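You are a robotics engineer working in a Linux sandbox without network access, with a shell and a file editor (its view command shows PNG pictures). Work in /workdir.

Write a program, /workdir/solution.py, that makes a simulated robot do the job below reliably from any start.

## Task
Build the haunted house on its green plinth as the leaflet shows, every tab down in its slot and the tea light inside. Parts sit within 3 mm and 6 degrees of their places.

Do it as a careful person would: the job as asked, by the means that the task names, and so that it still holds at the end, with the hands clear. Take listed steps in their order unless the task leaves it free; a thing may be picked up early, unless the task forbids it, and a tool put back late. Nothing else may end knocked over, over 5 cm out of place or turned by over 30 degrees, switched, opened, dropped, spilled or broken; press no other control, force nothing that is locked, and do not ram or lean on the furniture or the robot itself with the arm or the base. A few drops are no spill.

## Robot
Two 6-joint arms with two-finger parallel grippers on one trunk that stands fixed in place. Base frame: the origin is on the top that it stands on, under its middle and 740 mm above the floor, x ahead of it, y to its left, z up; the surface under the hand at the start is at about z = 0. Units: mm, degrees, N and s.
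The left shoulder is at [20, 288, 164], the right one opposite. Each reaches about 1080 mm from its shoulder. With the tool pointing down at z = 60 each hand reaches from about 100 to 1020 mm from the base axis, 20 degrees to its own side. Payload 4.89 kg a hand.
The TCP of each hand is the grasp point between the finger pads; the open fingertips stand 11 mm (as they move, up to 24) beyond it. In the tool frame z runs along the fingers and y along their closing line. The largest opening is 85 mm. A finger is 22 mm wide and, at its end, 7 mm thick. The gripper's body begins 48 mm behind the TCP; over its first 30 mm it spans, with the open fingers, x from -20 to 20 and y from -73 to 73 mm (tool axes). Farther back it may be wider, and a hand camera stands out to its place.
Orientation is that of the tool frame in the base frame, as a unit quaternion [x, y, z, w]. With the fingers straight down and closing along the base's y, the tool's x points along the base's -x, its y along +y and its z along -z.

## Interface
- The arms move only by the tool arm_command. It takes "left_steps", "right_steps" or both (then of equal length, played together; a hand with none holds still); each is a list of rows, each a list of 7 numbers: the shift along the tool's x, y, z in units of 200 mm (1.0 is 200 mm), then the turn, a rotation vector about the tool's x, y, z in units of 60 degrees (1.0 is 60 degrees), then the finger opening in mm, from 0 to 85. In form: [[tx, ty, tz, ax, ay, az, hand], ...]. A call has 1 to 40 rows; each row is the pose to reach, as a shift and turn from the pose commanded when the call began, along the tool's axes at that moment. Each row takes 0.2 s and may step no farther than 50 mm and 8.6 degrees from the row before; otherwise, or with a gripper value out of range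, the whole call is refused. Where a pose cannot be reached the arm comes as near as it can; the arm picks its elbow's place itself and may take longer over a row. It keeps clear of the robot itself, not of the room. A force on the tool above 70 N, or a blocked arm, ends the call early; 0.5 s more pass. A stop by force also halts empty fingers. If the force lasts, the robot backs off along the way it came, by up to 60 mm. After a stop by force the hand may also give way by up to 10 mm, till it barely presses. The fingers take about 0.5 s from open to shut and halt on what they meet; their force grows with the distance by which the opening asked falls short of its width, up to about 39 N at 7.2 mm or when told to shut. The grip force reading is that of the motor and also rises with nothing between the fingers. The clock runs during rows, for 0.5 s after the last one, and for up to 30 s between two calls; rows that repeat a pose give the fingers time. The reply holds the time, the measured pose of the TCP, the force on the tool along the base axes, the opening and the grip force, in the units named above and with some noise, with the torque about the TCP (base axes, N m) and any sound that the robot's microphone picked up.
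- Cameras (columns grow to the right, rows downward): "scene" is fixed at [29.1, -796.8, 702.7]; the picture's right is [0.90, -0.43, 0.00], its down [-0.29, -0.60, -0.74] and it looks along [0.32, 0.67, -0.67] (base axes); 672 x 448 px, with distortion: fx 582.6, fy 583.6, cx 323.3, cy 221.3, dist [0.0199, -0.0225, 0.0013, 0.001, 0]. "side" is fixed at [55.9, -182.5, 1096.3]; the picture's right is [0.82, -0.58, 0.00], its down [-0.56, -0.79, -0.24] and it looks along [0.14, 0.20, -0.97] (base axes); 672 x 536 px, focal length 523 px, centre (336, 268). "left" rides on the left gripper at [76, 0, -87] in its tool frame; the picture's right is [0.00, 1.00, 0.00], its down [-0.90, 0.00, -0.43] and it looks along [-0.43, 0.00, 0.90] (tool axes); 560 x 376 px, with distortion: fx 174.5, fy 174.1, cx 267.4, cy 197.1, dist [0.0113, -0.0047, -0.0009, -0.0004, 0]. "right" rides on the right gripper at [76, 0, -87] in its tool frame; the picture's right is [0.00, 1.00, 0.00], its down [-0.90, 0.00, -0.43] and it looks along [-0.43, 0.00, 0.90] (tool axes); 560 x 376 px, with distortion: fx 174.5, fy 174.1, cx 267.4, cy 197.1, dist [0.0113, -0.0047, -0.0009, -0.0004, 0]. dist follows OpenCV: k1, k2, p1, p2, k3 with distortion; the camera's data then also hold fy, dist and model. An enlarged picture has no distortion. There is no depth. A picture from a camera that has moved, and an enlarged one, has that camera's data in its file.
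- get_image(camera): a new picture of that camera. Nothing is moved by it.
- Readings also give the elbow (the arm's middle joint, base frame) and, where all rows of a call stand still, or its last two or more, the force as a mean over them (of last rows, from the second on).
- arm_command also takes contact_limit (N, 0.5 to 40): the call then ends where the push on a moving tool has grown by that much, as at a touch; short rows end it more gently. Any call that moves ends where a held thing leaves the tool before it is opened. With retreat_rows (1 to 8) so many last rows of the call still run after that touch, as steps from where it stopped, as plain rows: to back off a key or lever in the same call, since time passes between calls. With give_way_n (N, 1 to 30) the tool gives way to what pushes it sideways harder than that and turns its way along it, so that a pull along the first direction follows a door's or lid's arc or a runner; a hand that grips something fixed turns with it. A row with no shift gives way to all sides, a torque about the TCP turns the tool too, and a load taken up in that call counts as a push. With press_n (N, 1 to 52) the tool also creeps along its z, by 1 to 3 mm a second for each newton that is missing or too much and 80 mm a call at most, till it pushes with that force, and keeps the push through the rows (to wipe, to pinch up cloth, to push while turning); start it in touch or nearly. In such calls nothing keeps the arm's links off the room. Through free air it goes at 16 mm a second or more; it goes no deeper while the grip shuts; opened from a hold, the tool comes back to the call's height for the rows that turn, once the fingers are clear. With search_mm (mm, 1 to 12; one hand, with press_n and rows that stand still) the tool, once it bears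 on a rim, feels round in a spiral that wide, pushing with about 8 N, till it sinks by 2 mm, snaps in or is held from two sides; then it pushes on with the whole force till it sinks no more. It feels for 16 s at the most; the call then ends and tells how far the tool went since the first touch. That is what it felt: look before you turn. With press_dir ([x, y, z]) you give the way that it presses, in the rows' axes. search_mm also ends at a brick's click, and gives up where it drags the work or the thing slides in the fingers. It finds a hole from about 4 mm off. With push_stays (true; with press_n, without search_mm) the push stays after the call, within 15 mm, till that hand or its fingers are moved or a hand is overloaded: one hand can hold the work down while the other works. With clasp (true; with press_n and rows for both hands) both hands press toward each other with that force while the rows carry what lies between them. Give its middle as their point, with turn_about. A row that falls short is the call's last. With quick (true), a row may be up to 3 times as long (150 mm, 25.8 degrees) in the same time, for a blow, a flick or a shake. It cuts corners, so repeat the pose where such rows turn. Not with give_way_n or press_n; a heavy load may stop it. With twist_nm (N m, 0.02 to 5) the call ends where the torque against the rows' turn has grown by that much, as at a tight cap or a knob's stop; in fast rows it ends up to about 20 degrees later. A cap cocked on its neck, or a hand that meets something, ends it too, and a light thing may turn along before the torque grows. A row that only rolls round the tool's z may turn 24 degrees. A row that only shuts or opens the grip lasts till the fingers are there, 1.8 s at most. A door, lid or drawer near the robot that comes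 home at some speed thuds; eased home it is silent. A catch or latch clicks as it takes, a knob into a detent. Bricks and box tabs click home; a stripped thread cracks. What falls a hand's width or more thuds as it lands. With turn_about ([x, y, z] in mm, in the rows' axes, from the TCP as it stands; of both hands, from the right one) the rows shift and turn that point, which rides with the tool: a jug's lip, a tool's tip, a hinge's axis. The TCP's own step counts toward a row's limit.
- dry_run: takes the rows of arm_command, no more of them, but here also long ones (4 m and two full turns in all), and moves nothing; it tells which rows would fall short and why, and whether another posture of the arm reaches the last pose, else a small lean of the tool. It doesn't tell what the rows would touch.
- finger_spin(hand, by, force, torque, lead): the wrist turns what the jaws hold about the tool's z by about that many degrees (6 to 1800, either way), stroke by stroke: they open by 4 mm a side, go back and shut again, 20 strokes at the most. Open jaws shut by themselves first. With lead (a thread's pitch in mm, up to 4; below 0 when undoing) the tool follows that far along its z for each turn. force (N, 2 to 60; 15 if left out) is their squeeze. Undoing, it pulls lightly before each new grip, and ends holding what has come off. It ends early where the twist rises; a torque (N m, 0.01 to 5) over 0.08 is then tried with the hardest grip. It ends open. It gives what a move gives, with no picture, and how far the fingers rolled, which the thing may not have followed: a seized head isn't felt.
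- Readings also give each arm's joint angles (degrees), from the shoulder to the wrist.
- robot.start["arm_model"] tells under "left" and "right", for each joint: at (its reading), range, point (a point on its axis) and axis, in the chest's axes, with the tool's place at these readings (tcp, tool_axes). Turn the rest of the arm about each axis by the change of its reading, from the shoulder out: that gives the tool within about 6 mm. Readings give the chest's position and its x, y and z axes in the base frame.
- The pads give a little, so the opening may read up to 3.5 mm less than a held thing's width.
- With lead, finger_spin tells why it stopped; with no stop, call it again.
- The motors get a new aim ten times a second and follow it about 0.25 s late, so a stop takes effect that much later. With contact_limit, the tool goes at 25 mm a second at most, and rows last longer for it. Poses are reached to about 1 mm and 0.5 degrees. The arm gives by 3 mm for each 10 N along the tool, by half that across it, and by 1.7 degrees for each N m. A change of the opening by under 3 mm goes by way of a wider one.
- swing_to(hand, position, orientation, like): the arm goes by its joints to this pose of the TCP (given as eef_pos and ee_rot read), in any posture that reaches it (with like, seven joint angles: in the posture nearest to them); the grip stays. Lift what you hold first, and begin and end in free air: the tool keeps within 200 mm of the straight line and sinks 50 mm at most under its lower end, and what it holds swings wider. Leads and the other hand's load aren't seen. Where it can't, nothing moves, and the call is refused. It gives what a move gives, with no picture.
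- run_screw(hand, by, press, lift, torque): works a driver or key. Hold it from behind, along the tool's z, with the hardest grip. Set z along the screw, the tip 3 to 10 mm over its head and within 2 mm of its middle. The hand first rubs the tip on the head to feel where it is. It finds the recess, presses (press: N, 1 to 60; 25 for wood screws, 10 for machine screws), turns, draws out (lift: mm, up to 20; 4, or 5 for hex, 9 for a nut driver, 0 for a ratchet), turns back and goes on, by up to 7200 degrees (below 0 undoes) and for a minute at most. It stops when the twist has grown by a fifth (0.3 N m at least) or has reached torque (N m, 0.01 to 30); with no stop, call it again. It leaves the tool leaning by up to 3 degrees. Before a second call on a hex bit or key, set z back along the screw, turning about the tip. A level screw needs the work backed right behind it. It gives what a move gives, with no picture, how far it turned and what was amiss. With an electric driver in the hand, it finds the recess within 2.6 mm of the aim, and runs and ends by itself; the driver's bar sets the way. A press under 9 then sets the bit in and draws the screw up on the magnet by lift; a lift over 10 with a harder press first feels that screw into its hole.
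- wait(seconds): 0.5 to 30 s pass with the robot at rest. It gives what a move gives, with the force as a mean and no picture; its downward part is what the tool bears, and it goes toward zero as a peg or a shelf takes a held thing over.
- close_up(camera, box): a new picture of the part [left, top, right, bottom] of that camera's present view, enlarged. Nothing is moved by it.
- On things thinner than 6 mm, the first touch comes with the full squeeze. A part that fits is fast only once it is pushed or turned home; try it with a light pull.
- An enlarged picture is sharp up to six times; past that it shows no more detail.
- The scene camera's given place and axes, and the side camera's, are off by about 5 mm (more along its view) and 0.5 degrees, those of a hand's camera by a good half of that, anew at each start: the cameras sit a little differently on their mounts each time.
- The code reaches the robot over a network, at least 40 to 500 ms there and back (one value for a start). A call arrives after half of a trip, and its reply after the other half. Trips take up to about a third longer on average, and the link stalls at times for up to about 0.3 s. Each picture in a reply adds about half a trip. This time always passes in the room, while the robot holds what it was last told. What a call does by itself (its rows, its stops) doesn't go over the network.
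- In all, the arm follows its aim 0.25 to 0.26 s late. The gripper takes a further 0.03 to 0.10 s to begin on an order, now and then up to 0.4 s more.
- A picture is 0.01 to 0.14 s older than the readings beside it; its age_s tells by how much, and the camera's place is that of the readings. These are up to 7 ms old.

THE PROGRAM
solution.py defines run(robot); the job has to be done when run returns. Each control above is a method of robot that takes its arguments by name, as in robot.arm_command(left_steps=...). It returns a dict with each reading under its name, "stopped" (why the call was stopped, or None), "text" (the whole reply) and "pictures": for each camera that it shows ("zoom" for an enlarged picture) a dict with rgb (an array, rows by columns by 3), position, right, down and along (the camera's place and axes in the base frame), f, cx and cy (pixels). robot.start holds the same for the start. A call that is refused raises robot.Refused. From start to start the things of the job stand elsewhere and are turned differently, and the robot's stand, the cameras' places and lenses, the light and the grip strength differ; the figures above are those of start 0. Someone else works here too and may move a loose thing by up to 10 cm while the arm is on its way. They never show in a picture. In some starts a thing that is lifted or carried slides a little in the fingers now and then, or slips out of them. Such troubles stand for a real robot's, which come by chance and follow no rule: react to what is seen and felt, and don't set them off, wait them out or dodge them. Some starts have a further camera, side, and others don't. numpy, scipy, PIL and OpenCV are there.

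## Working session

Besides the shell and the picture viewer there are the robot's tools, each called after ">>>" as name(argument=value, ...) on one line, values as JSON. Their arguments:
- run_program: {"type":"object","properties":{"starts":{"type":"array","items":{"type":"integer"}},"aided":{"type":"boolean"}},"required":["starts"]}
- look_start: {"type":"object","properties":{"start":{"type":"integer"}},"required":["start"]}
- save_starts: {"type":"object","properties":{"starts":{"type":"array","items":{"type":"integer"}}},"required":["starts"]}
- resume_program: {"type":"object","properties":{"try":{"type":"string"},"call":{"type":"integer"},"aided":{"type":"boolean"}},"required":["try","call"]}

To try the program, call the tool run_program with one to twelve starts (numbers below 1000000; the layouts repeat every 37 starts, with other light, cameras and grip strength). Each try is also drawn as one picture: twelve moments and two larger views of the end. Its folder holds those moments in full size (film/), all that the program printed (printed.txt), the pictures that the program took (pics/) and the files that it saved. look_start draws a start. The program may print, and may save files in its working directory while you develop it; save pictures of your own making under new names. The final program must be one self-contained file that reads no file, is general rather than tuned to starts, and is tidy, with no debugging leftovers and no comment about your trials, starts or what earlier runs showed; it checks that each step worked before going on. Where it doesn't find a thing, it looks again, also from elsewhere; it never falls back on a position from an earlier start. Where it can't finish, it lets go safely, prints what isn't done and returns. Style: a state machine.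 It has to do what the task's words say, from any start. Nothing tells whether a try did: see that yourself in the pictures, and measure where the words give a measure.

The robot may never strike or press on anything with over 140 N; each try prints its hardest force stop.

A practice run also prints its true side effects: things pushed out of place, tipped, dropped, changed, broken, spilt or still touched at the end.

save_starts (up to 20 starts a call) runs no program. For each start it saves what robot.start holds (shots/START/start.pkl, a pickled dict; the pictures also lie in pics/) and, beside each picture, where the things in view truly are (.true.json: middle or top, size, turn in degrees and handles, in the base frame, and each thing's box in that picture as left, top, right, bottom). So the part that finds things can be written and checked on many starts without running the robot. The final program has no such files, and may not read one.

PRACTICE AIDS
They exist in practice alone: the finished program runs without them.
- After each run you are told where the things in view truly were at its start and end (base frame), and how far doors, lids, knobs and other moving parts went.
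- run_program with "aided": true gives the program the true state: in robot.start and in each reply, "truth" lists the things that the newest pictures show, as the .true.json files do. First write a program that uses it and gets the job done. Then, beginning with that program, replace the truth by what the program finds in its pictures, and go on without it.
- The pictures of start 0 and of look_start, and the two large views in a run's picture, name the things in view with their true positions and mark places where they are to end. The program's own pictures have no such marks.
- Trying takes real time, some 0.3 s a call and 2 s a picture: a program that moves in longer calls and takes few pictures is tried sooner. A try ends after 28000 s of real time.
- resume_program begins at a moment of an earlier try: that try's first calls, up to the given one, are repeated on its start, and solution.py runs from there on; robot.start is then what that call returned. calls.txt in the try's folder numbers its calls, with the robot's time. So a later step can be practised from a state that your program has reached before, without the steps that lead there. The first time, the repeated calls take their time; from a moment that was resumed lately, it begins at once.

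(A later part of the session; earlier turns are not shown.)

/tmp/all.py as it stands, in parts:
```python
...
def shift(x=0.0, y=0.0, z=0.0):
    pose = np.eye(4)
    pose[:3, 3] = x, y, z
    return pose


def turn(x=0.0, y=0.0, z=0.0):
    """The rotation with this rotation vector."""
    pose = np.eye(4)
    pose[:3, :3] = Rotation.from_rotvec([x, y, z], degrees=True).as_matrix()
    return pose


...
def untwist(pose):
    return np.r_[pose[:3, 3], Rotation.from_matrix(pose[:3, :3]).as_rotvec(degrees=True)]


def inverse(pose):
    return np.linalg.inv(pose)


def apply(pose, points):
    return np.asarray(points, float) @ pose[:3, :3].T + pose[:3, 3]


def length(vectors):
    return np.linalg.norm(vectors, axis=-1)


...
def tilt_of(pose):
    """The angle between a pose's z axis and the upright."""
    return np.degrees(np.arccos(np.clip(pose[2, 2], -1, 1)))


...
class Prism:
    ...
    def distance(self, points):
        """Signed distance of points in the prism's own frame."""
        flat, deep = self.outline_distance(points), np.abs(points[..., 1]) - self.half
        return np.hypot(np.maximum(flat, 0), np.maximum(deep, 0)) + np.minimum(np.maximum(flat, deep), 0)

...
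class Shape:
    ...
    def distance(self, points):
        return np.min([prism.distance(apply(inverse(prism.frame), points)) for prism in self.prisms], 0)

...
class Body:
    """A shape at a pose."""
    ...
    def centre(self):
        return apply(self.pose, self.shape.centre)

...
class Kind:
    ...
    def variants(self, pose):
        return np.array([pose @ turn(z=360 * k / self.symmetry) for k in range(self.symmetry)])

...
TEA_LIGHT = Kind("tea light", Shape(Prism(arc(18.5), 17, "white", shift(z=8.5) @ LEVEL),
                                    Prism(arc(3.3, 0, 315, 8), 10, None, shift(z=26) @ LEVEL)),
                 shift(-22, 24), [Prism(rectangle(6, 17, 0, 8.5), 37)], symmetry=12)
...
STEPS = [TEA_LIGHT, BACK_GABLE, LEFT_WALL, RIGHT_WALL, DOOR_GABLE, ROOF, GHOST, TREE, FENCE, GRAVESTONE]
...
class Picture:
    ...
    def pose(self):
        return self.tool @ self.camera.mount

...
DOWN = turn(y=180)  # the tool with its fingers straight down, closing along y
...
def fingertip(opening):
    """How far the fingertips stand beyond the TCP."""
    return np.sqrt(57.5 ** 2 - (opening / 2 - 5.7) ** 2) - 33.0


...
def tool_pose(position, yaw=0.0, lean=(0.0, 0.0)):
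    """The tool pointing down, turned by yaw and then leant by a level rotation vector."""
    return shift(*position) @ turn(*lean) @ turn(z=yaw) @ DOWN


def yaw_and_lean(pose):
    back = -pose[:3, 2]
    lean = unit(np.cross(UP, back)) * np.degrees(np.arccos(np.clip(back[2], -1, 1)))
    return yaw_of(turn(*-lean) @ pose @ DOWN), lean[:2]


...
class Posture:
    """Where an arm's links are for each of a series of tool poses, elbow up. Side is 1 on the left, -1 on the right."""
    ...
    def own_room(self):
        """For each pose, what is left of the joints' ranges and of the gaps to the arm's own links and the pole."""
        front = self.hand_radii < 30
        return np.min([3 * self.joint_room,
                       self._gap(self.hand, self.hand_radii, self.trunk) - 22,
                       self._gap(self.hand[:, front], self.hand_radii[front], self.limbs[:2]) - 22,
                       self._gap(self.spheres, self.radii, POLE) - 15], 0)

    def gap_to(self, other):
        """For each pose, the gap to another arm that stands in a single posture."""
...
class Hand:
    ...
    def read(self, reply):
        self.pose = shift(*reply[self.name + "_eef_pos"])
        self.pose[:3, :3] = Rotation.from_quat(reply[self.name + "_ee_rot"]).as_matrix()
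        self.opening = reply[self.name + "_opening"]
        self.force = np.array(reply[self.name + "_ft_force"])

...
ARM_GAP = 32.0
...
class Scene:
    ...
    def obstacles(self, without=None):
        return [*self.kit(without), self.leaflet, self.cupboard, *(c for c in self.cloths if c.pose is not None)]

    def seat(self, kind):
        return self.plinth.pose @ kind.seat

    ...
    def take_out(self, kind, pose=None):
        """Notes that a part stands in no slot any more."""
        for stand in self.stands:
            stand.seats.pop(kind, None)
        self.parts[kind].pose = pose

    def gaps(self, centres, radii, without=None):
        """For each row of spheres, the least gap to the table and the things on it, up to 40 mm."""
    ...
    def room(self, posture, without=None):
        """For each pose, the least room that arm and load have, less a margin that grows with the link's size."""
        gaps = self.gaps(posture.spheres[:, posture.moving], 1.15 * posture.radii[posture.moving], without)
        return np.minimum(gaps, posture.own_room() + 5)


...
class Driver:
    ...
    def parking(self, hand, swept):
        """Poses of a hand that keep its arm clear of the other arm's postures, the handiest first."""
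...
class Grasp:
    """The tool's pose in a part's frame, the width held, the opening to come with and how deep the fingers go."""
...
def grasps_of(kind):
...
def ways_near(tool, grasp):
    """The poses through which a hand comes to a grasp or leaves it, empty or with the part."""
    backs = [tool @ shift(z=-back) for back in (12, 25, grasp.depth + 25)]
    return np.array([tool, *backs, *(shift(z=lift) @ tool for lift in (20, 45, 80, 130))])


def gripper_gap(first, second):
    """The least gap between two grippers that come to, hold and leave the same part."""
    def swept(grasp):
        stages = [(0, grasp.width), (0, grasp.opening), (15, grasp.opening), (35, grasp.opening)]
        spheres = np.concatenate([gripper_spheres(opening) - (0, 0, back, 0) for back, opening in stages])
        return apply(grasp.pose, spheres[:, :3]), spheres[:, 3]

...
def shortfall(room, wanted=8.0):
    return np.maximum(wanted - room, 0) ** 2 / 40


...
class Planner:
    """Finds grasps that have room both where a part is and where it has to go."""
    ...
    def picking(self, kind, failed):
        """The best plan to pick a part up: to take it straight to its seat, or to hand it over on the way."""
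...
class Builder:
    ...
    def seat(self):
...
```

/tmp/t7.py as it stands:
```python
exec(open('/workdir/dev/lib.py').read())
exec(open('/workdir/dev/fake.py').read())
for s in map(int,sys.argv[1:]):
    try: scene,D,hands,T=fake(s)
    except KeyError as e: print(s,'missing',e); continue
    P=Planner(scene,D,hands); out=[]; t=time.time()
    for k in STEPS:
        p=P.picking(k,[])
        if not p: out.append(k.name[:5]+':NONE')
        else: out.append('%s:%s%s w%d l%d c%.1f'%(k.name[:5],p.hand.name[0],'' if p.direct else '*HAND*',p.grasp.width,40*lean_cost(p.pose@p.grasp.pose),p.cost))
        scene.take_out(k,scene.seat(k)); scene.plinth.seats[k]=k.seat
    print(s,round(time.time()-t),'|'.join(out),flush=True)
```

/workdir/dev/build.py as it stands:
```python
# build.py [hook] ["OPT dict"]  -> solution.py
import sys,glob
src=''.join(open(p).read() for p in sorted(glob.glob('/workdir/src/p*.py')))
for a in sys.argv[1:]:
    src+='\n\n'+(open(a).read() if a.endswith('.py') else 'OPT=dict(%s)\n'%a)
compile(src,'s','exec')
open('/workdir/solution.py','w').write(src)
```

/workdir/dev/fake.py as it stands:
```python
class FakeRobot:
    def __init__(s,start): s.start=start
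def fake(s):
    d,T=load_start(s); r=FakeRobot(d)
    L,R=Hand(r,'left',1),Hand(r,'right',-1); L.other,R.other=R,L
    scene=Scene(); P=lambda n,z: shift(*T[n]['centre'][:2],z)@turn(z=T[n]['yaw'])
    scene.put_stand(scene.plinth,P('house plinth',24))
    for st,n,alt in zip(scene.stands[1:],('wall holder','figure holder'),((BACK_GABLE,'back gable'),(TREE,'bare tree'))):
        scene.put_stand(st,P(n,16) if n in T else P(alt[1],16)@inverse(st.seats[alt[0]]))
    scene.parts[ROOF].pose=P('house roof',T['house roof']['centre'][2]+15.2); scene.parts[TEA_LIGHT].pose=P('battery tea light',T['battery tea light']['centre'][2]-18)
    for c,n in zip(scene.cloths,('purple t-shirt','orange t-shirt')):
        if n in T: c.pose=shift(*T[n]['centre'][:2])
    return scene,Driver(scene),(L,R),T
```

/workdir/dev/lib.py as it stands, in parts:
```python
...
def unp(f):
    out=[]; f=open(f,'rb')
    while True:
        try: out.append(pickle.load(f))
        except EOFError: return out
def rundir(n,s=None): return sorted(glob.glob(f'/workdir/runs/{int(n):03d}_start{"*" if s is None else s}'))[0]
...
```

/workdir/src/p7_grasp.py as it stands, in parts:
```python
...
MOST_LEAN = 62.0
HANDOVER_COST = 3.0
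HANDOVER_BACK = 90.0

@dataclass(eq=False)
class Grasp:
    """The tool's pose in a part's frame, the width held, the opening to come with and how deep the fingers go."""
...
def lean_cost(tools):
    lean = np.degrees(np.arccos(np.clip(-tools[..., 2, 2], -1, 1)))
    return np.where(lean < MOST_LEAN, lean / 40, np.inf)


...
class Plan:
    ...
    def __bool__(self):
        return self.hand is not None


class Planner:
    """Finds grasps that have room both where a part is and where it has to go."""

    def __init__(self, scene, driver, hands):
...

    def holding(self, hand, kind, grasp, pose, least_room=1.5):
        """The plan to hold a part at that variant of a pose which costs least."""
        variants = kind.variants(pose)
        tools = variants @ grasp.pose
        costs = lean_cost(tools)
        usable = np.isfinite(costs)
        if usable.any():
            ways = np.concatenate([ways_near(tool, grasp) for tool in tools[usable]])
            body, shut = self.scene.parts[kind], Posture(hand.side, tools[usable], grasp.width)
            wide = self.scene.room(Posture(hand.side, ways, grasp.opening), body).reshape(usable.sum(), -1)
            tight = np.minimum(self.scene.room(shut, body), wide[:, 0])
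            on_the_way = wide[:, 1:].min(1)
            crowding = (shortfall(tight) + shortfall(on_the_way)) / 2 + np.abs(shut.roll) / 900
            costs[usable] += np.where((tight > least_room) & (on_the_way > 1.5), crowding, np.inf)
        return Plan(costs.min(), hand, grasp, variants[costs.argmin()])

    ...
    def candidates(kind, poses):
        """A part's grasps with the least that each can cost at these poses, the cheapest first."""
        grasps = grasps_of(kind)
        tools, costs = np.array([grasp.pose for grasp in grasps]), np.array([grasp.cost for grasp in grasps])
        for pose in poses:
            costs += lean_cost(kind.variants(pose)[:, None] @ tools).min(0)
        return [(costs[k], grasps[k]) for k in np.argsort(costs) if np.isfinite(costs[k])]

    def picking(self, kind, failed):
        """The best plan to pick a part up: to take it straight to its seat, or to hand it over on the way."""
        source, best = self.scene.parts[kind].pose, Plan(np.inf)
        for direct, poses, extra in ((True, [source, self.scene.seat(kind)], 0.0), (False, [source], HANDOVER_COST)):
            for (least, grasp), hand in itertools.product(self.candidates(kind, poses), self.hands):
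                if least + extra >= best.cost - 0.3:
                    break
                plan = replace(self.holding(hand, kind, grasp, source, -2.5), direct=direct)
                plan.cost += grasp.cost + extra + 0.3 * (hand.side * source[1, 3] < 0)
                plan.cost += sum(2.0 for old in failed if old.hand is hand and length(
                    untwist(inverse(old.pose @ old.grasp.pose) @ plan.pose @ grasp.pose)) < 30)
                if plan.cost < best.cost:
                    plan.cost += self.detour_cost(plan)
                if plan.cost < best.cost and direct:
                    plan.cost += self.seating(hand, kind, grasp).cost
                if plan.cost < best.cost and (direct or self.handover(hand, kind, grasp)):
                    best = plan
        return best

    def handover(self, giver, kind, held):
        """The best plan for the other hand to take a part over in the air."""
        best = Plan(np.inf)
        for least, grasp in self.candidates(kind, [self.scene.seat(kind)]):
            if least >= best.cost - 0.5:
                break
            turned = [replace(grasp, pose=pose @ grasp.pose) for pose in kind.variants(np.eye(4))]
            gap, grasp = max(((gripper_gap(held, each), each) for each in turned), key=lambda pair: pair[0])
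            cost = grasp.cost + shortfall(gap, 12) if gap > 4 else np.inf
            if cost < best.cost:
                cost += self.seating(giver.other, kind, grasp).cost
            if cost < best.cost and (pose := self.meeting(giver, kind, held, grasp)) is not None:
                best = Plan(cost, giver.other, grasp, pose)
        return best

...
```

View /tmp/a.png

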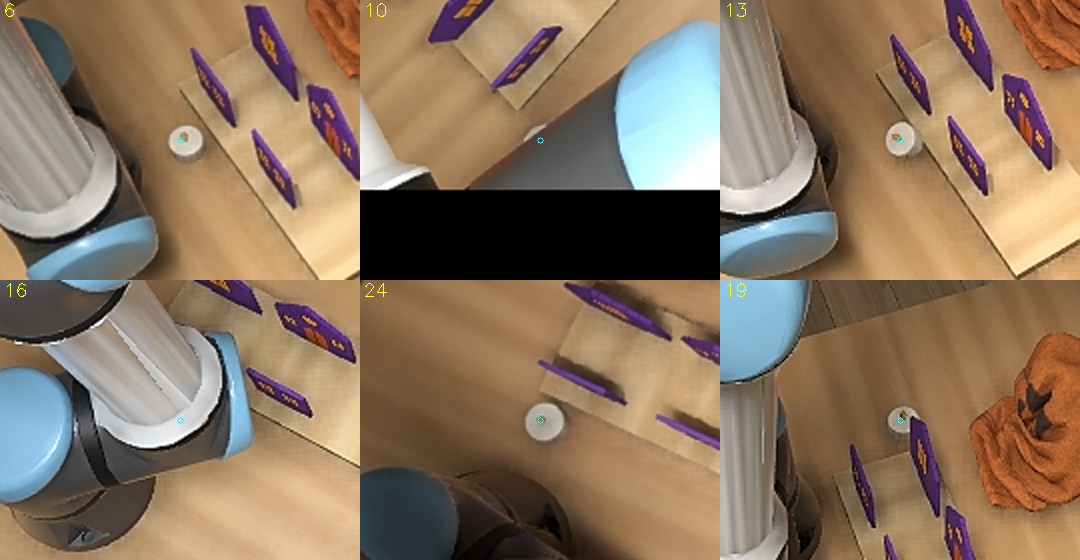

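```bash
cd /workdir && pkill -f t7.py; cat > /tmp/u3.py <<'EOF'
exec(open('/workdir/dev/lib.py').read())
exec(open('/workdir/dev/fake.py').read())
for s in (6,10,13,16,24):
    scene,D,hands,T=fake(s); b=scene.parts[TEA_LIGHT]
    if s==13:
        f=[f for f in unp(rundir(13,13)+'/fits.pkl') if f['name']=='tea light'][-1] if glob.glob(rundir(13,13)+'/fits.pkl') else None
        b.pose=f['pose'] if f else shift(199,353,9)@turn(y=-28); print(b.pose)
    par=np.array(list(itertools.product(range(0,360,10),range(-60,61,10))))
    tools=np.array([b.pose@turn(z=y)@shift(z=9)@turn(y=l)@DOWN@shift(z=4-fingertip(37)) for y,l in par])
    for h in hands:
        best=[]
        for o in (45,55):
            p=Posture(h.side,tools,o); q=Posture(h.side,tools,37)
            g=np.minimum(scene.gaps(p.spheres[:,p.moving],p.radii[p.moving],b),scene.gaps(q.spheres[:,q.moving],q.radii[q.moving],b)); own=p.own_room()
            parks=[tool_pose([x,y*-h.side,z]) for x,y,z in itertools.product((100,180,260,340,430),(230,320,420,540,700,800),(330,440,550))]
            parks=[Posture(-h.side,k,85) for k in parks]; parks=[k for k in parks if k.own_room()[0]>0]
            G=np.array([p.gap_to(k) for k in parks]); ap=G.max(0)
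            sc=np.minimum(np.minimum(g,own+7),ap-20)
            for k in np.argsort(-sc)[:2]: print(s,h.name,'o',o,'yaw,lean',par[k],'abs yaw %d'%yaw_and_lean(tools[k])[0],yaw_and_lean(tools[k])[1].round(),'scene %.1f own %.1f (joint %.0f) other %.0f'%(g[k],own[k],p.joint_room[k],ap[k]),parks[G[:,k].argmax()].poses[0,:3,3])
EOF
python3 /tmp/u3.py
```

```text
6 left o 45 yaw,lean [40 60] abs yaw -99 [59. -9.] scene -6.9 own -12.2 (joint 2) other 100 [ 100. -230.  330.]
6 left o 45 yaw,lean [50 40] abs yaw -89 [40.  1.] scene -6.9 own -11.9 (joint -4) other 100 [ 100. -230.  330.]
6 left o 55 yaw,lean [60 40] abs yaw -79 [39.  8.] scene -9.1 own -3.3 (joint -1) other 100 [ 100. -230.  330.]
6 left o 55 yaw,lean [50 40] abs yaw -89 [40.  1.] scene -9.1 own -11.9 (joint -4) other 100 [ 100. -230.  330.]
6 right o 45 yaw,lean [310 -10] abs yaw 171 [ 2. 10.] scene 3.7 own 31.8 (joint 44) other 29 [100. 230. 330.]
6 right o 45 yaw,lean [330 -10] abs yaw -169 [-2. 10.] scene 3.7 own 26.3 (joint 39) other 30 [100. 230. 330.]
6 right o 55 yaw,lean [310 -10] abs yaw 171 [ 2. 10.] scene 3.7 own 31.8 (joint 44) other 29 [100. 230. 330.]
6 right o 55 yaw,lean [330 -10] abs yaw -169 [-2. 10.] scene 3.7 own 26.3 (joint 39) other 30 [100. 230. 330.]
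10 left o 45 yaw,lean [210 -40] abs yaw -132 [-30.  27.] scene 0.3 own 8.8 (joint 3) other 100 [ 100. -230.  330.]
10 left o 45 yaw,lean [230 -40] abs yaw -112 [-37.  15.] scene 0.3 own -5.2 (joint -2) other 100 [ 100. -230.  330.]
10 left o 55 yaw,lean [220 -40] abs yaw -122 [-34.  21.] scene 0.2 own 1.3 (joint 0) other 100 [ 100. -230.  330.]
10 left o 55 yaw,lean [230 -40] abs yaw -112 [-37.  15.] scene -0.5 own -5.2 (joint -2) other 100 [ 100. -230.  330.]
10 right o 45 yaw,lean [170 -20] abs yaw -172 [-3. 20.] scene 2.5 own 1.4 (joint 0) other 39 [100. 230. 330.]
10 right o 45 yaw,lean [130 -20] abs yaw 148 [11. 17.] scene 2.5 own 25.5 (joint 34) other 27 [100. 230. 330.]
10 right o 55 yaw,lean [170 -20] abs yaw -172 [-3. 20.] scene 2.5 own 1.4 (joint 0) other 39 [100. 230. 330.]
10 right o 55 yaw,lean [130 -20] abs yaw 148 [11. 17.] scene 2.5 own 25.5 (joint 34) other 25 [100. 230. 330.]
[[  0.88   0.    -0.47 199.  ]
 [  0.     1.     0.   353.  ]
 [  0.47   0.     0.88   9.  ]
 [  0.     0.     0.     1.  ]]
13 left o 45 yaw,lean [130 -50] abs yaw 139 [36.  8.] scene 0.6 own 1.9 (joint 1) other 100 [ 100. -230.  330.]
13 left o 45 yaw,lean [120 -50] abs yaw 130 [42.  2.] scene -0.7 own 2.0 (joint 1) other 100 [ 100. -230.  330.]
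13 left o 55 yaw,lean [310  40] abs yaw -42 [29.  0.] scene -1.1 own -7.9 (joint -3) other 100 [ 100. -230.  330.]
13 left o 55 yaw,lean [120 -50] abs yaw 130 [42.  2.] scene -1.4 own 2.0 (joint 1) other 100 [ 100. -230.  330.]
13 right o 45 yaw,lean [180 -30] abs yaw 180 [0. 2.] scene 7.1 own 33.9 (joint 51) other 35 [100. 230. 440.]
13 right o 45 yaw,lean [180 -40] abs yaw 180 [ 0. 12.] scene 4.1 own 47.7 (joint 49) other 54 [100. 230. 330.]
13 right o 55 yaw,lean [180 -30] abs yaw 180 [0. 2.] scene 7.1 own 33.9 (joint 51) other 35 [100. 230. 440.]
13 right o 55 yaw,lean [180 -40] abs yaw 180 [ 0. 12.] scene 4.1 own 47.7 (joint 49) other 54 [100. 230. 330.]
16 left o 45 yaw,lean [120  50] abs yaw -94 [50. -3.] scene -0.6 own 3.1 (joint 1) other 100 [ 100. -230.  330.]
16 left o 45 yaw,lean [290 -50] abs yaw 76 [ 49. -12.] scene -0.6 own -4.4 (joint -1) other 100 [ 100. -230.  330.]
16 left o 55 yaw,lean [120  50] abs yaw -94 [50. -3.] scene -0.6 own -0.2 (joint 1) other 100 [ 100. -230.  330.]
16 left o 55 yaw,lean [290 -50] abs yaw 76 [ 49. -12.] scene -0.6 own -4.4 (joint -1) other 100 [ 100. -230.  330.]
16 right o 45 yaw,lean [ 30 -20] abs yaw 176 [ 1. 20.] scene 2.5 own 45.0 (joint 48) other 35 [100. 230. 330.]
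16 right o 45 yaw,lean [ 40 -20] abs yaw -174 [-2. 20.] scene 2.5 own 39.7 (joint 43) other 33 [100. 230. 330.]
16 right o 55 yaw,lean [ 30 -20] abs yaw 176 [ 1. 20.] scene 2.5 own 45.0 (joint 48) other 35 [100. 230. 330.]
16 right o 55 yaw,lean [ 40 -20] abs yaw -174 [-2. 20.] scene 2.5 own 39.7 (joint 43) other 32 [100. 230. 330.]
24 left o 45 yaw,lean [200 -20] abs yaw 152 [ 9. 18.] scene -5.5 own -13.2 (joint -4) other 100 [ 100. -230.  330.]
24 left o 45 yaw,lean [20 20] abs yaw -28 [ 9. 18.] scene -3.3 own -13.2 (joint -4) other 100 [ 100. -230.  330.]
24 left o 55 yaw,lean [200 -20] abs yaw 152 [ 9. 18.] scene -5.5 own -13.2 (joint -4) other 100 [ 100. -230.  330.]
24 left o 55 yaw,lean [20 20] abs yaw -28 [ 9. 18.] scene -3.3 own -13.2 (joint -4) other 100 [ 100. -230.  330.]
24 right o 45 yaw,lean [240 -10] abs yaw -168 [-2. 10.] scene 2.7 own 13.5 (joint 24) other 31 [100. 230. 330.]
24 right o 45 yaw,lean [210 -10] abs yaw 162 [ 3. 10.] scene 2.7 own 21.2 (joint 34) other 31 [100. 230. 330.]
24 right o 55 yaw,lean [240 -10] abs yaw -168 [-2. 10.] scene 2.8 own 13.5 (joint 24) other 31 [100. 230. 330.]
24 right o 55 yaw,lean [210 -10] abs yaw 162 [ 3. 10.] scene 2.7 own 21.2 (joint 34) other 31 [100. 230. 330.]
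```

```bash
cd /workdir && cat > /tmp/u4.py <<'EOF'
exec(open('/workdir/dev/lib.py').read())
exec(open('/workdir/dev/fake.py').read())
cases=[]
for s,l in ((6,12),(10,20),(13,8),(16,20),(24,12)):
    scene,D,hands,T=fake(s); c=scene.parts[TEA_LIGHT].pose[:3,3]
    tool=shift(*c)@shift(z=9)@tool_pose([0,0,0],180,(0,l))@shift(z=4-fingertip(37))
    cases.append(Posture(-1,ways_near(tool,Grasp(None,37,55,28)),55))
res=[]
for x,y,z,yaw in itertools.product((0,50,100,150,200,260,340),(130,180,230,280,330,420,540),(250,330,440,550,650),(0,-90,90)):
    k=Posture(1,tool_pose([x,y,z],yaw),85)
    r=scene.room(k)[0]
    if r>8: g=[c.gap_to(k).min() for c in cases]; res.append((min(g),x,y,z,yaw,round(r),np.round(g)))
res.sort(key=lambda r:-r[0])
for r in res[:25]: print(r)
print([r for r in res if r[1]>=150][:5]); print([r for r in res if r[1]>=260][:5])
EOF
python3 /tmp/u4.py
```

```text
(np.float64(30.991704897901684), 0, 130, 330, -90, 40, array([31., 36., 41., 33., 34.]))
(np.float64(30.991704897901684), 0, 130, 440, 0, 40, array([31., 36., 41., 33., 34.]))
(np.float64(30.991704897901684), 0, 130, 440, -90, 40, array([31., 36., 41., 33., 34.]))
(np.float64(30.991704897901684), 0, 130, 440, 90, 21, array([31., 36., 41., 33., 34.]))
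(np.float64(30.991704897901684), 0, 130, 550, 0, 40, array([31., 36., 41., 33., 34.]))
(np.float64(30.991704897901684), 0, 130, 550, -90, 40, array([31., 36., 41., 33., 34.]))
(np.float64(30.991704897901684), 0, 130, 550, 90, 21, array([31., 36., 41., 33., 34.]))
(np.float64(30.991704897901684), 0, 130, 650, 0, 40, array([31., 36., 41., 33., 34.]))
(np.float64(30.991704897901684), 0, 130, 650, -90, 40, array([31., 36., 41., 33., 34.]))
(np.float64(30.991704897901684), 0, 130, 650, 90, 21, array([31., 36., 41., 33., 34.]))
(np.float64(30.991704897901684), 0, 180, 250, 0, 40, array([31., 36., 41., 33., 34.]))
(np.float64(30.991704897901684), 0, 180, 250, -90, 40, array([31., 36., 41., 33., 34.]))
(np.float64(30.991704897901684), 0, 180, 250, 90, 31, array([31., 36., 41., 33., 34.]))
(np.float64(30.991704897901684), 0, 180, 330, 0, 40, array([31., 36., 41., 33., 34.]))
(np.float64(30.991704897901684), 0, 180, 330, -90, 40, array([31., 36., 41., 33., 34.]))
(np.float64(30.991704897901684), 0, 180, 330, 90, 31, array([31., 36., 41., 33., 34.]))
(np.float64(30.991704897901684), 0, 180, 440, 0, 40, array([31., 36., 41., 33., 34.]))
(np.float64(30.991704897901684), 0, 180, 440, -90, 40, array([31., 36., 41., 33., 34.]))
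(np.float64(30.991704897901684), 0, 180, 440, 90, 31, array([31., 36., 41., 33., 34.]))
(np.float64(30.991704897901684), 0, 180, 550, 0, 40, array([31., 36., 41., 33., 34.]))
(np.float64(30.991704897901684), 0, 180, 550, -90, 40, array([31., 36., 41., 33., 34.]))
(np.float64(30.991704897901684), 0, 180, 550, 90, 31, array([31., 36., 41., 33., 34.]))
(np.float64(30.991704897901684), 0, 180, 650, 0, 40, array([31., 36., 41., 33., 34.]))
(np.float64(30.991704897901684), 0, 180, 650, -90, 40, array([31., 36., 41., 33., 34.]))
(np.float64(30.991704897901684), 0, 180, 650, 90, 31, array([31., 36., 41., 33., 34.]))
[(np.float64(30.991704897901684), 150, 130, 550, 0, 40, array([31., 36., 41., 33., 34.])), (np.float64(30.991704897901684), 150, 130, 550, -90, 40, array([31., 36., 41., 33., 34.])), (np.float64(30.991704897901684), 150, 130, 550, 90, 40, array([31., 36., 41., 33., 34.])), (np.float64(30.991704897901684), 150, 130, 650, 0, 40, array([31., 36., 41., 33., 34.])), (np.float64(30.991704897901684), 150, 130, 650, -90, 40, array([31., 36., 41., 33., 34.]))]
[(np.float64(30.991704897901684), 260, 130, 550, 0, 40, array([31., 36., 41., 33., 34.])), (np.float64(30.991704897901684), 260, 130, 550, -90, 40, array([31., 36., 41., 33., 34.])), (np.float64(30.991704897901684), 260, 130, 550, 90, 40, array([31., 36., 41., 33., 34.])), (np.float64(30.991704897901684), 260, 130, 650, 0, 40, array([31., 36., 41., 33., 34.])), (np.float64(30.991704897901684), 260, 130, 650, -90, 40, array([31., 36., 41., 33., 34.]))]
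```

```bash
cd /workdir && cat > dev/sub.py <<'EOF'
def sub(f,a,b,n=1):
    f=f if f.startswith('/') else __import__('glob').glob('/workdir/src/p%s_*.py'%f)[0]
    s=open(f).read(); assert a in s,(f,a); open(f,'w').write(s.replace(a,b,n))
EOF
python3 - <<'EOF'
import sys; sys.path.insert(0,'dev')
from sub import sub
sub('6','''ARM_GAP = 32.0
''','''ARM_GAP, LEAST_ARM_GAP = 32.0, 25.0
# Places for the left hand that leave the other arm ever more room, each with the trouble of getting there.
HOMES = [(0.0, (400, 300, 330)), (0.7, (400, 540, 330)), (1.2, (300, 700, 330)), (1.5, (260, 150, 550)),
         (1.8, (120, 230, 440))]
''')
sub('6','''        poses = [tool_pose([x, y * hand.side, z], yaw_and_lean(hand.aim)[0] * keep) for x, y, z, keep in
                 itertools.product((260, 340, 430), (230, 320, 420, 540, 700), (330, 440), (0, 1))]
''','''        places = [*itertools.product((260, 340, 430), (230, 320, 420, 540, 700), (330, 440)), *dict(HOMES).values()]
        poses = [tool_pose([x, y * hand.side, z], yaw) for x, y, z in places for yaw in (0, yaw_and_lean(hand.aim)[0])]
''')
sub('6','if gap > ARM_GAP - 8:','if gap > LEAST_ARM_GAP:')
sub('6','.min() > ARM_GAP - 8','.min() > LEAST_ARM_GAP')
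sub('7','''    def detour_cost(self, plan):''','''    @staticmethod
    def detour_cost(plan):''')
sub('7','''        for cost, (x, y) in ((0.0, (400, 300)), (0.7, (400, 540)), (1.2, (300, 700))):
            if swept.gap_to(Posture(-hand.side, tool_pose([x, -y * hand.side, 330]), 85)).min() > ARM_GAP:
                return cost
        return 2.0 if self.driver.parking(hand.other, swept) else np.inf
''','''        best = np.inf
        for cost, (x, y, z) in HOMES:
            if cost < best:
                gap = swept.gap_to(Posture(-hand.side, tool_pose([x, -y * hand.side, z]), 85)).min()
                best = min(best, cost + shortfall(gap, ARM_GAP + 2) if gap > LEAST_ARM_GAP + 1 else np.inf)
        return best
''')
sub('7','''    def __init__(self, scene, driver, hands):
        self.scene, self.driver, self.hands = scene, driver, hands
''','''    def __init__(self, scene, hands):
        self.scene, self.hands = scene, hands
''')
sub('9','Planner(self.scene, self.driver, self.hands)','Planner(self.scene, self.hands)')
EOF
cat > /tmp/u5.py <<'EOF'
exec(open('/workdir/dev/lib.py').read())
exec(open('/workdir/dev/fake.py').read())
for s in map(int,sys.argv[1:]):
    scene,D,hands,T=fake(s); b=scene.parts[TEA_LIGHT]; P=Planner(scene,hands)
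    if s==13: b.pose=shift(199,353,9)@turn(y=-28)
    t=time.time(); p=P.picking(TEA_LIGHT,[])
    if not p: print(s,'NONE',time.time()-t); continue
    tool=p.pose@p.grasp.pose
    print(s,p.hand.name,p.direct,'cost %.1f'%p.cost,'depth',p.grasp.depth,'gc %.1f'%p.grasp.cost,yaw_and_lean(tool),scene.room(Posture(p.hand.side,ways_near(tool,p.grasp),p.grasp.opening),b),'%.0fs'%(time.time()-t),flush=True)
EOF
sed -i 's/Planner(scene,D,hands)/Planner(scene,hands)/' /tmp/t7.py
(python3 /tmp/u5.py 6 10 13 >/tmp/o1.txt 2>&1 &); python3 /tmp/u5.py 16 24 19 0; sleep 20; cat /tmp/o1.txt
```

```text
16 left True cost 7.9 depth 14.572491860134022 gc 4.0 (np.float64(-94.00000000000001), array([44.89, -3.14])) [-0.43  2.42  4.87  7.17  4.19  4.5   2.59  1.56] 19s
24 right True cost 7.6 depth 20.524893707193858 gc 3.8 (np.float64(-168.0), array([-3.12, 14.67])) [ 2.24  1.82  1.62  9.77  7.12 17.77 25.23 10.36] 15s
19 left True cost 4.3 depth 20.52489370719386 gc 3.2 (np.float64(70.0), array([-14.1 ,   5.13])) [9.45 9.4  9.34 9.26 9.45 9.45 9.45 9.45] 3s
0 left True cost 3.3 depth 23.0 gc 2.9 (np.float64(-31.000000000000007), array([0., 0.])) [10.31 17.8  26.03 28.59 22.83 28.59 40.   40.  ] 1s
```

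```bash
cd /workdir && sleep 30; cat /tmp/o1.txt; cat > /tmp/u6.py <<'EOF'
exec(open('/workdir/dev/lib.py').read())
exec(open('/workdir/dev/fake.py').read())
print(sorted(set((round(g.depth),round(180-tilt_of(g.pose)),round(g.cost,1),round(g.pose[0,3])) for g in grasps_of(TEA_LIGHT) if 180-tilt_of(g.pose)<35)))
for s in (6,10,13,16):
    scene,D,hands,T=fake(s); b=scene.parts[TEA_LIGHT]; P=Planner(scene,hands); out=[]
    if s==13: b.pose=shift(199,353,9)@turn(y=-28)
    for g in grasps_of(TEA_LIGHT):
        if g.cost>4.2: continue
        for v in TEA_LIGHT.variants(b.pose):
            tool=v@g.pose; yaw,lean=yaw_and_lean(tool)
            if abs(abs(yaw)-180)<50 and -3<lean[1]<35 and abs(lean[0])<25:
                W=Posture(-1,ways_near(tool,g),g.opening); r=scene.room(W,b)
                gap=np.max([W.gap_to(Posture(1,tool_pose(p),85)) for _,p in HOMES[-2:]],0)
                out.append((min(r.min(),gap.min()-24),round(g.cost,1),round(yaw),lean.round(),r.round(1),gap.round()))
    out.sort(key=lambda o:-o[0]); print(s)
    for o in out[:3]: print(*o[1:])
EOF
python3 /tmp/u6.py
```

```text
6 NONE 21.70192813873291
10 NONE 19.74007248878479
13 right True cost 6.9 depth 17.514753132389323 gc 3.7 (np.float64(-180.0), array([0., 2.])) [10.24 15.87 17.45 23.86 16.84 25.57 33.7  40.  ] 24s
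[(13, 30, np.float64(5.2), -20), (13, 30, np.float64(5.2), 20), (15, 30, np.float64(4.4), -19), (15, 30, np.float64(4.4), 19), (17, 30, np.float64(3.9), -18), (17, 30, np.float64(3.9), 18), (17, 30, np.float64(4.0), -7), (17, 30, np.float64(4.0), 7), (18, 30, np.float64(3.7), -13), (18, 30, np.float64(3.7), 13), (19, 0, np.float64(3.9), 0), (19, 0, np.float64(4.4), -7), (19, 0, np.float64(4.4), 7), (19, 15, np.float64(3.7), -7), (19, 15, np.float64(3.7), 7), (19, 15, np.float64(4.2), 0), (19, 15, np.float64(4.6), -14), (19, 15, np.float64(4.6), 14), (19, 30, np.float64(3.4), -16), (19, 30, np.float64(3.4), 16), (19, 30, np.float64(3.7), -6), (19, 30, np.float64(3.7), 6), (20, 30, np.float64(3.3), -12), (20, 30, np.float64(3.3), 12), (20, 30, np.float64(5.2), 0), (21, 0, np.float64(3.2), 0), (21, 0, np.float64(3.9), -7), (21, 0, np.float64(3.9), 7), (21, 15, np.float64(3.2), -6), (21, 15, np.float64(3.2), 6), (21, 15, np.float64(3.8), 0), (21, 15, np.float64(4.2), -13), (21, 15, np.float64(4.2), 13), (21, 30, np.float64(3.4), -5), (21, 30, np.float64(3.4), 5), (22, 30, np.float64(2.8), -11), (22, 30, np.float64(2.8), 11), (22, 30, np.float64(2.9), -15), (22, 30, np.float64(2.9), 15), (22, 30, np.float64(4.8), -1), (22, 30, np.float64(4.8), 1), (23, 0, np.float64(2.9), 0), (23, 0, np.float64(3.6), -7), (23, 0, np.float64(3.6), 7), (23, 15, np.float64(3.0), -6), (23, 15, np.float64(3.0), 6), (23, 15, np.float64(3.5), -1), (23, 15, np.float64(3.5), 1), (23, 15, np.float64(3.8), -13), (23, 15, np.float64(3.8), 13), (23, 30, np.float64(5.0), -21), (23, 30, np.float64(5.0), 21), (24, 30, np.float64(2.3), -10), (24, 30, np.float64(2.3), 10), (24, 30, np.float64(3.1), -4), (24, 30, np.float64(3.1), 4), (24, 30, np.float64(4.8), -2), (24, 30, np.float64(4.8), 2), (25, 15, np.float64(2.4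), -5), (25, 15, np.float64(2.4), 5), (25, 15, np.float64(3.1), -1), (25, 15, np.float64(3.1), 1), (25, 15, np.float64(3.4), -12), (25, 15, np.float64(3.4), 12), (25, 30, np.float64(4.8), -20), (25, 30, np.float64(4.8), 20), (26, 0, np.float64(2.4), 0), (26, 0, np.float64(3.2), -7), (26, 0, np.float64(3.2), 7), (27, 30, np.float64(1.8), -9), (27, 30, np.float64(1.8), 9), (27, 30, np.float64(2.7), -12), (27, 30, np.float64(2.7), 12), (27, 30, np.float64(2.8), -3), (27, 30, np.float64(2.8), 3), (27, 30, np.float64(4.8), -18), (27, 30, np.float64(4.8), 18), (28, 0, np.float64(2.0), 0), (28, 0, np.float64(2.8), -7), (28, 0, np.float64(2.8), 7), (28, 15, np.float64(2.0), -5), (28, 15, np.float64(2.0), 5), (28, 15, np.float64(2.8), -2), (28, 15, np.float64(2.8), 2), (28, 15, np.float64(2.9), -11), (28, 15, np.float64(2.9), 11), (32, 30, np.float64(1.7), -6), (32, 30, np.float64(1.7), 6), (32, 30, np.float64(2.6), 0), (33, 15, np.float64(1.7), -3), (33, 15, np.float64(1.7), 3), (33, 15, np.float64(2.6), -10), (33, 15, np.float64(2.6), -4), (33, 15, np.float64(2.6), 4), (33, 15, np.float64(2.6), 10), (34, 0, np.float64(1.8), 0), (34, 0, np.float64(2.6), -7), (34, 0, np.float64(2.6), 7)]
6
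3.8 161 [ 5. 14.] [ 2.   1.7  1.8 10.8  7.1 19.  34.3 40. ] [35. 36. 39. 46. 32. 34. 41. 54.]
3.8 161 [ 5. 14.] [ 2.   1.7  1.8 10.8  7.1 19.  34.3 40. ] [35. 36. 39. 46. 32. 34. 41. 54.]
3.5 161 [ 5. 14.] [ 2.1  1.1  1.7 10.8  7.6 18.2 33.8 40. ] [35. 36. 38. 46. 32. 33. 40. 54.]
10
3.7 168 [ 3. 15.] [ 5.   5.7  8.8 16.5 11.9 18.7 19.3 16.5] [29. 30. 32. 38. 27. 28. 35. 36.]
3.7 168 [ 3. 15.] [ 5.   5.7  8.8 16.5 11.9 18.7 19.3 16.5] [29. 30. 32. 38. 27. 28. 35. 36.]
3.2 168 [ 3. 15.] [ 5.1  5.4  8.2 16.5 11.5 18.5 19.  17.9] [29. 30. 32. 38. 26. 27. 34. 35.]
13
3.7 180 [0. 2.] [10.2 15.9 17.5 23.9 16.8 25.6 33.7 40. ] [35. 35. 35. 37. 34. 36. 43. 63.]
3.7 -180 [0. 2.] [10.2 15.9 17.5 23.9 16.8 25.6 33.7 40. ] [35. 35. 35. 37. 34. 36. 43. 63.]
3.3 -180 [0. 2.] [ 9.  15.9 16.8 23.9 16.6 25.5 32.6 40. ] [35. 35. 35. 37. 34. 36. 42. 62.]
16
3.4 176 [ 1. 15.] [ 2.4  3.3  7.1 16.2  9.3 22.7 33.3 40. ] [32. 34. 35. 42. 30. 30. 35. 42.]
3.4 176 [ 1. 15.] [ 2.4  3.3  7.1 16.2  9.3 22.7 33.3 40. ] [32. 34. 35. 42. 30. 30. 35. 42.]
3.8 176 [ 1. 15.] [ 2.4  3.8  8.2 16.2  9.9 23.8 35.2 40. ] [33. 34. 36. 42. 30. 30. 36. 42.]
```

```bash
cd /workdir && python3 - <<'EOF'
import sys; sys.path.insert(0,'dev')
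from sub import sub
s=open('src/p7_grasp.py').read()
a=s.index('    def holding(self'); b=s.index('    @staticmethod\n    def candidates')
s=s[:a]+'''    def holding(self, hand, kind, grasp, pose, most=np.inf, least_room=1.5):
        """The plan to hold a part at that variant of a pose which costs least, if it costs less than most."""
        variants, body, best = kind.variants(pose), self.scene.parts[kind], Plan(np.inf)
        variants = variants[lean_cost(variants @ grasp.pose) < most]
        if not len(variants):
            return best
        tools = variants @ grasp.pose
        ways, shut = np.array([ways_near(tool, grasp) for tool in tools]), Posture(hand.side, tools, grasp.width)
        wide = self.scene.room(Posture(hand.side, ways, grasp.opening), body).reshape(len(tools), -1)
        tight, on_the_way = np.minimum(self.scene.room(shut, body), wide[:, 0]), wide[:, 1:].min(1)
        costs = lean_cost(tools) + (shortfall(tight) + shortfall(on_the_way)) / 2 + np.abs(shut.roll) / 900
        costs[(tight < least_room) | (on_the_way < 1.5) | (shut.own_room() < 0)] = np.inf
        for k in np.argsort(costs):
            if costs[k] < most:
                cost = costs[k] + detour_cost(hand.side, Posture(hand.side, ways[k], grasp.opening))
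                if cost < most:
                    best, most = Plan(cost, hand, grasp, variants[k]), cost
        return best

    def seating(self, hand, kind, grasp, most=np.inf):
        return self.holding(hand, kind, grasp, self.scene.seat(kind), most)

'''+s[b:]
a=s.index("                plan = replace(self.holding(hand, kind, grasp, source, -2.5)"); b=s.index('    def handover(')
s=s[:a]+'''                cost = grasp.cost + extra + 0.3 * (hand.side * source[1, 3] < 0)
                plan = self.holding(hand, kind, grasp, source, best.cost - cost, least_room=-2.5)
                if not plan:
                    continue
                cost += plan.cost + 2.0 * sum(plan.resembles(earlier) for earlier in tried)
                if direct:
                    cost += self.seating(hand, kind, grasp, best.cost - cost).cost
                if cost < best.cost and (direct or self.handover(hand, kind, grasp)):
                    best = replace(plan, cost=cost, direct=direct)
        return best

'''+s[b:]
s=s.replace('def picking(self, kind, failed):','def picking(self, kind, tried):')
s=s.replace('''            if cost < best.cost:
                cost += self.seating(giver.other, kind, grasp).cost
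''','''            if cost < best.cost:
                cost += self.seating(giver.other, kind, grasp, best.cost - cost).cost
''')
s=s.replace('''@dataclass(eq=False)
class Plan:''','''def detour_cost(side, swept):
    """What it takes to have the other arm out of the way of an arm's postures."""
    best = np.inf
    for cost, (x, y, z) in HOMES:
        if cost < best:
            gap = swept.gap_to(Posture(-side, tool_pose([x, -y * side, z]), 85)).min()
            best = min(best, cost + shortfall(gap, ARM_GAP + 2) if gap > LEAST_ARM_GAP + 1 else np.inf)
    return best


@dataclass(eq=False)
class Plan:''')
s=s.replace('''        return self.hand is not None
''','''        return self.hand is not None

    def resembles(self, other):
        apart = untwist(inverse(other.pose @ other.grasp.pose) @ self.pose @ self.grasp.pose)
        return self.hand is other.hand and length(apart) < 30
''')
open('src/p7_grasp.py','w').write(s)
EOF
(python3 /tmp/u5.py 6 10 13 >/tmp/o1.txt 2>&1 &); python3 /tmp/u5.py 16 24 19 0; sleep 20; cat /tmp/o1.txt
```

```text
16 right True cost 8.2 depth 20.524893707193858 gc 4.2 (np.float64(176.00000000000003), array([ 1.05, 14.96])) [ 2.41  4.3   9.04 16.23 10.54 24.72 36.72 40.  ] 29s
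24 right True cost 7.6 depth 20.524893707193858 gc 3.8 (np.float64(-168.0), array([-3.12, 14.67])) [ 2.24  1.82  1.62  9.77  7.12 17.77 25.23 10.36] 16s
19 left True cost 4.3 depth 20.52489370719386 gc 3.2 (np.float64(70.0), array([-14.1 ,   5.13])) [9.45 9.4  9.34 9.26 9.45 9.45 9.45 9.45] 3s
0 left True cost 3.3 depth 23.0 gc 2.9 (np.float64(-31.000000000000007), array([0., 0.])) [10.31 17.8  26.03 28.59 22.83 28.59 40.   40.  ] 1s
6 right True cost 7.6 depth 20.524893707193858 gc 3.8 (np.float64(161.0), array([ 4.88, 14.18])) [ 2.    1.7   1.76 10.76  7.08 18.99 34.31 40.  ] 18s
10 right True cost 7.9 depth 20.524893707193858 gc 3.2 (np.float64(168.0), array([ 3.12, 14.67])) [ 5.12  5.38  8.18 16.45 11.52 18.46 19.03 17.92] 19s
13 left True cost 6.8 depth 16.572491860134022 gc 3.3 (np.float64(-50.2777062134742), array([37.76, -1.22])) [-0.2   7.65  4.51 11.73  7.1   7.8  30.39 35.65] 21s
```

```bash
cd /workdir && python3 - <<'EOF'
import sys; sys.path.insert(0,'dev')
from sub import sub
sub('7','(shortfall(tight) + shortfall(on_the_way)) / 2','shortfall(tight) + shortfall(on_the_way) / 2')
EOF
cat > /tmp/u7.py <<'EOF'
exec(open('/workdir/dev/lib.py').read())
exec(open('/workdir/dev/fake.py').read())
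s=int(sys.argv[1]); rnd=np.random.default_rng(s)
scene,D,hands,T=fake(s); P=Planner(scene,hands)
for k in STEPS:
    rests=list(k.rests()); b=scene.parts[k]; scene.take_out(k)
    for r in ([3] if k.tab else [3,5] if k is TEA_LIGHT else [3,7]):
        for _ in range(500):
            pose=shift(rnd.uniform(180,400),rnd.uniform(-400,400),-2)@turn(z=rnd.uniform(0,360))@rests[r]
            pts=apply(pose,k.shape.points)
            if min(o.distance(pts).min() for o in scene.obstacles(b))>1: break
        b.pose=pose; t=time.time(); p=P.picking(k,[]); dt=time.time()-t
        if not p: print(k.name,r,'NONE',b.centre.round(),'%.0fs'%dt,flush=True); continue
        tool=p.pose@p.grasp.pose
        o='%s %d at %s %s %s cost %.1f gc %.1f w%d lean %d tcp %s room %.1f %.0fs'%(k.name,r,b.centre.round(),p.hand.name,'direct' if p.direct else 'HAND',p.cost,p.grasp.cost,p.grasp.width,40*lean_cost(tool),p.grasp.pose[:3,3].round(),scene.room(Posture(p.hand.side,tool,p.grasp.width),b)[0],dt)
        if not p.direct:
            t=time.time(); h=P.handover(p.hand,k,p.grasp); o+=' || w%d d%d along %s gap %.0f at %s leans %d %d cost %.1f %.0fs'%(h.grasp.width,h.grasp.depth,h.grasp.pose[:3,2].round(1),gripper_gap(p.grasp,h.grasp),Body(k.shape,h.pose).centre.round(),180-tilt_of(h.pose@p.grasp.pose),180-tilt_of(h.pose@h.grasp.pose),h.cost,time.time()-t)
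        print(o,flush=True)
    scene.take_out(k,scene.seat(k)); scene.plinth.seats[k]=k.seat
EOF
(timeout 550 python3 /tmp/u7.py 1 >/tmp/o1.txt 2>&1 &); timeout 550 python3 /tmp/u7.py 0; sleep 5; cat /tmp/o1.txt
```

```text
tea light 3 at [386. 249.  19.] left HAND cost 4.9 gc 1.8 w37 lean 0 tcp [17.  0.  9.] room 12.0 10s || w37 d21 along [ 0.  0. -1.] gap 8 at [260. 140. 110.] leans 25 64 cost 4.0 4s
tea light 5 at [ 366. -373.   14.] right HAND cost 4.9 gc 1.7 w37 lean 10 tcp [-11.   0.  -3.] room 7.9 5s || w37 d23 along [ 0.  0. -1.] gap 12 at [330. 140. 170.] leans 67 67 cost 3.7 2s
back gable 3 at [388. 154.   3.] left HAND cost 8.9 gc 4.0 w36 lean 29 tcp [  0.  24. -11.] room 1.2 3s || w5 d45 along [ 0.  0. -1.] gap 63 at [260. 140. 170.] leans 59 59 cost 0.3 0s
left side wall 3 at [ 385. -308.    3.] right HAND cost 7.7 gc 1.8 w68 lean 15 tcp [ 0. 15. 23.] room -1.4 14s || w5 d34 along [ 0.  0. -1.] gap 23 at [330. 140. 110.] leans 52 52 cost 0.2 0s
right side wall 3 at [ 182. -108.    3.] right HAND cost 5.9 gc 1.2 w68 lean 0 tcp [ -0. -15.  20.] room -0.0 8s || w5 d34 along [ 0.  0. -1.] gap 25 at [330. 140. 110.] leans 65 25 cost 0.2 1s
door gable 3 at [198. -86.   3.] right HAND cost 10.6 gc 5.1 w56 lean 14 tcp [ -0. -18. -15.] room -1.3 3s || w5 d45 along [ 0.  0. -1.] gap 64 at [260. 140. 110.] leans 17 57 cost 0.3 0s
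roof 3 at [198.  -0.  52.] left HAND cost 5.7 gc 2.5 w5 lean 0 tcp [ 0. 30. 22.] room 40.0 3s || w5 d20 along [ 0.  0. -1.] gap 9 at [260. 140. 110.] leans 25 64 cost 2.1 1s
roof 7 at [218. -90.  30.] right HAND cost 5.9 gc 2.8 w4 lean 0 tcp [ 50.   0. -46.] room 40.0 1s || w5 d20 along [ 0.  0. -1.] gap 36 at [330. 140. 110.] leans 67 67 cost 0.9 1s
ghost 3 NONE [197.  64.   3.] 6s
tree 3 at [398. 217.   3.] left HAND cost 8.0 gc 3.3 w32 lean 0 tcp [ -0. -22. -13.] room -0.0 3s || w5 d34 along [ 0.  0. -1.] gap 56 at [260. 140. 110.] leans 45 45 cost 0.5 1s
fence 3 at [205. -72.   3.] right HAND cost 6.2 gc 1.5 w60 lean 0 tcp [ -0. -17.  18.] room -0.0 12s || w5 d14 along [ 0.5 -0.  -0.9] gap 8 at [260. 140. 110.] leans 65 25 cost 5.7 3s
gravestone 3 NONE [335. 260.   3.] 14s
tea light 3 at [ 391. -147.   19.] right HAND cost 5.7 gc 1.8 w37 lean 0 tcp [19.  0.  9.] room 2.5 17s || w37 d21 along [ 0.  0. -1.] gap 8 at [ 400. -210.  110.] leans 25 64 cost 4.0 4s
tea light 5 at [186. 205.  14.] left HAND cost 5.3 gc 1.8 w37 lean 16 tcp [-9.  0. -6.] room 7.0 4s || w37 d23 along [ 0.  0. -1.] gap 14 at [400. 210. 170.] leans 74 75 cost 3.7 2s
back gable 3 at [387. 240.   3.] left HAND cost 10.7 gc 5.1 w36 lean 14 tcp [ -0. -21. -15.] room -1.3 2s || w5 d45 along [ 0.  0. -1.] gap 40 at [400. 210. 110.] leans 17 57 cost 0.3 1s
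left side wall 3 at [382. 285.   3.] left HAND cost 6.3 gc 1.2 w68 lean 0 tcp [ -0. -15.  20.] room -0.0 8s || w5 d34 along [ 0.  0. -1.] gap 25 at [400. 210. 110.] leans 25 65 cost 0.2 0s
right side wall 3 at [384. 299.   3.] left HAND cost 7.4 gc 1.8 w68 lean 14 tcp [ -0. -15.  53.] room -1.3 11s || w5 d34 along [ 0.  0. -1.] gap 15 at [ 400. -210.  110.] leans 37 37 cost 0.2 1s
door gable 3 NONE [394. 253.   3.] 1s
roof 3 at [180. 112.  52.] left direct cost 5.8 gc 3.0 w5 lean 29 tcp [ -0. -36.  27.] room 4.8 3s
roof 7 at [ 396. -150.   30.] right HAND cost 6.0 gc 2.8 w4 lean 0 tcp [ 50.   0. -46.] room 40.0 1s || w5 d20 along [ 0.  0. -1.] gap 36 at [260. 210. 110.] leans 67 67 cost 0.9 1s
ghost 3 at [384. 220.   3.] left HAND cost 7.5 gc 2.7 w37 lean 0 tcp [ 0. 21.  6.] room -0.5 6s || w5 d34 along [ 0.  0. -1.] gap 17 at [ 330. -210.  110.] leans 45 44 cost 0.4 0s
tree 3 at [376. 152.   3.] left HAND cost 9.5 gc 4.0 w32 lean 30 tcp [ -0. -23.  -0.] room 0.8 11s || w5 d7 along [ 0.  0. -1.] gap 7 at [ 260. -210.  110.] leans 50 10 cost 2.2 2s
```

```bash
cd /workdir && python3 - <<'EOF'
import sys; sys.path.insert(0,'dev')
from sub import sub
s=open('src/p7_grasp.py').read()
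a=s.index('    def picking(self'); b=s.index('    def handover(')
s=s[:a]+'''    def picking(self, kind, tried):
        """The best plan to pick a part up: to take it straight to its seat, or to hand it over on the way."""
        source, best = self.scene.parts[kind].pose, Plan(np.inf)
        for direct, poses, extra in ((True, [source, self.scene.seat(kind)], 0.0), (False, [source], HANDOVER_COST)):
            ahead = 0.3  # how much more than its least a plan is taken to cost
            for (least, grasp), hand in itertools.product(self.candidates(kind, poses), self.hands):
                if least + extra + ahead >= best.cost:
                    break
                cost = grasp.cost + extra + 0.3 * (hand.side * source[1, 3] < 0)
                plan = self.holding(hand, kind, grasp, source, best.cost - cost, least_room=-2.5)
                if not plan:
                    continue
                cost += plan.cost + 2.0 * sum(plan.resembles(earlier) for earlier in tried)
                sequel = (self.seating if direct else self.handover)(hand, kind, grasp, best.cost - cost)
                if sequel:
                    best = replace(plan, cost=cost + sequel.cost, direct=direct)
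                    ahead = max(0.3, (plan.cost + sequel.cost) * (not direct) - 1.5)
        return best

'''+s[b:]
s=s.replace('''    def handover(self, giver, kind, held):
        """The best plan for the other hand to take a part over in the air."""
        best = Plan(np.inf)
''','''    def handover(self, giver, kind, held, most=np.inf):
        """The best plan for the other hand to take a part over in the air, if it costs less than most."""
        best = Plan(most)
''').replace('HANDOVER_COST = 3.0','HANDOVER_COST = 2.5')
open('src/p7_grasp.py','w').write(s)
EOF
python3 dev/build.py dev/hook.py "drop=['tea light','back gable'],until='back gable',most=5"
```

```text
(no output)
```

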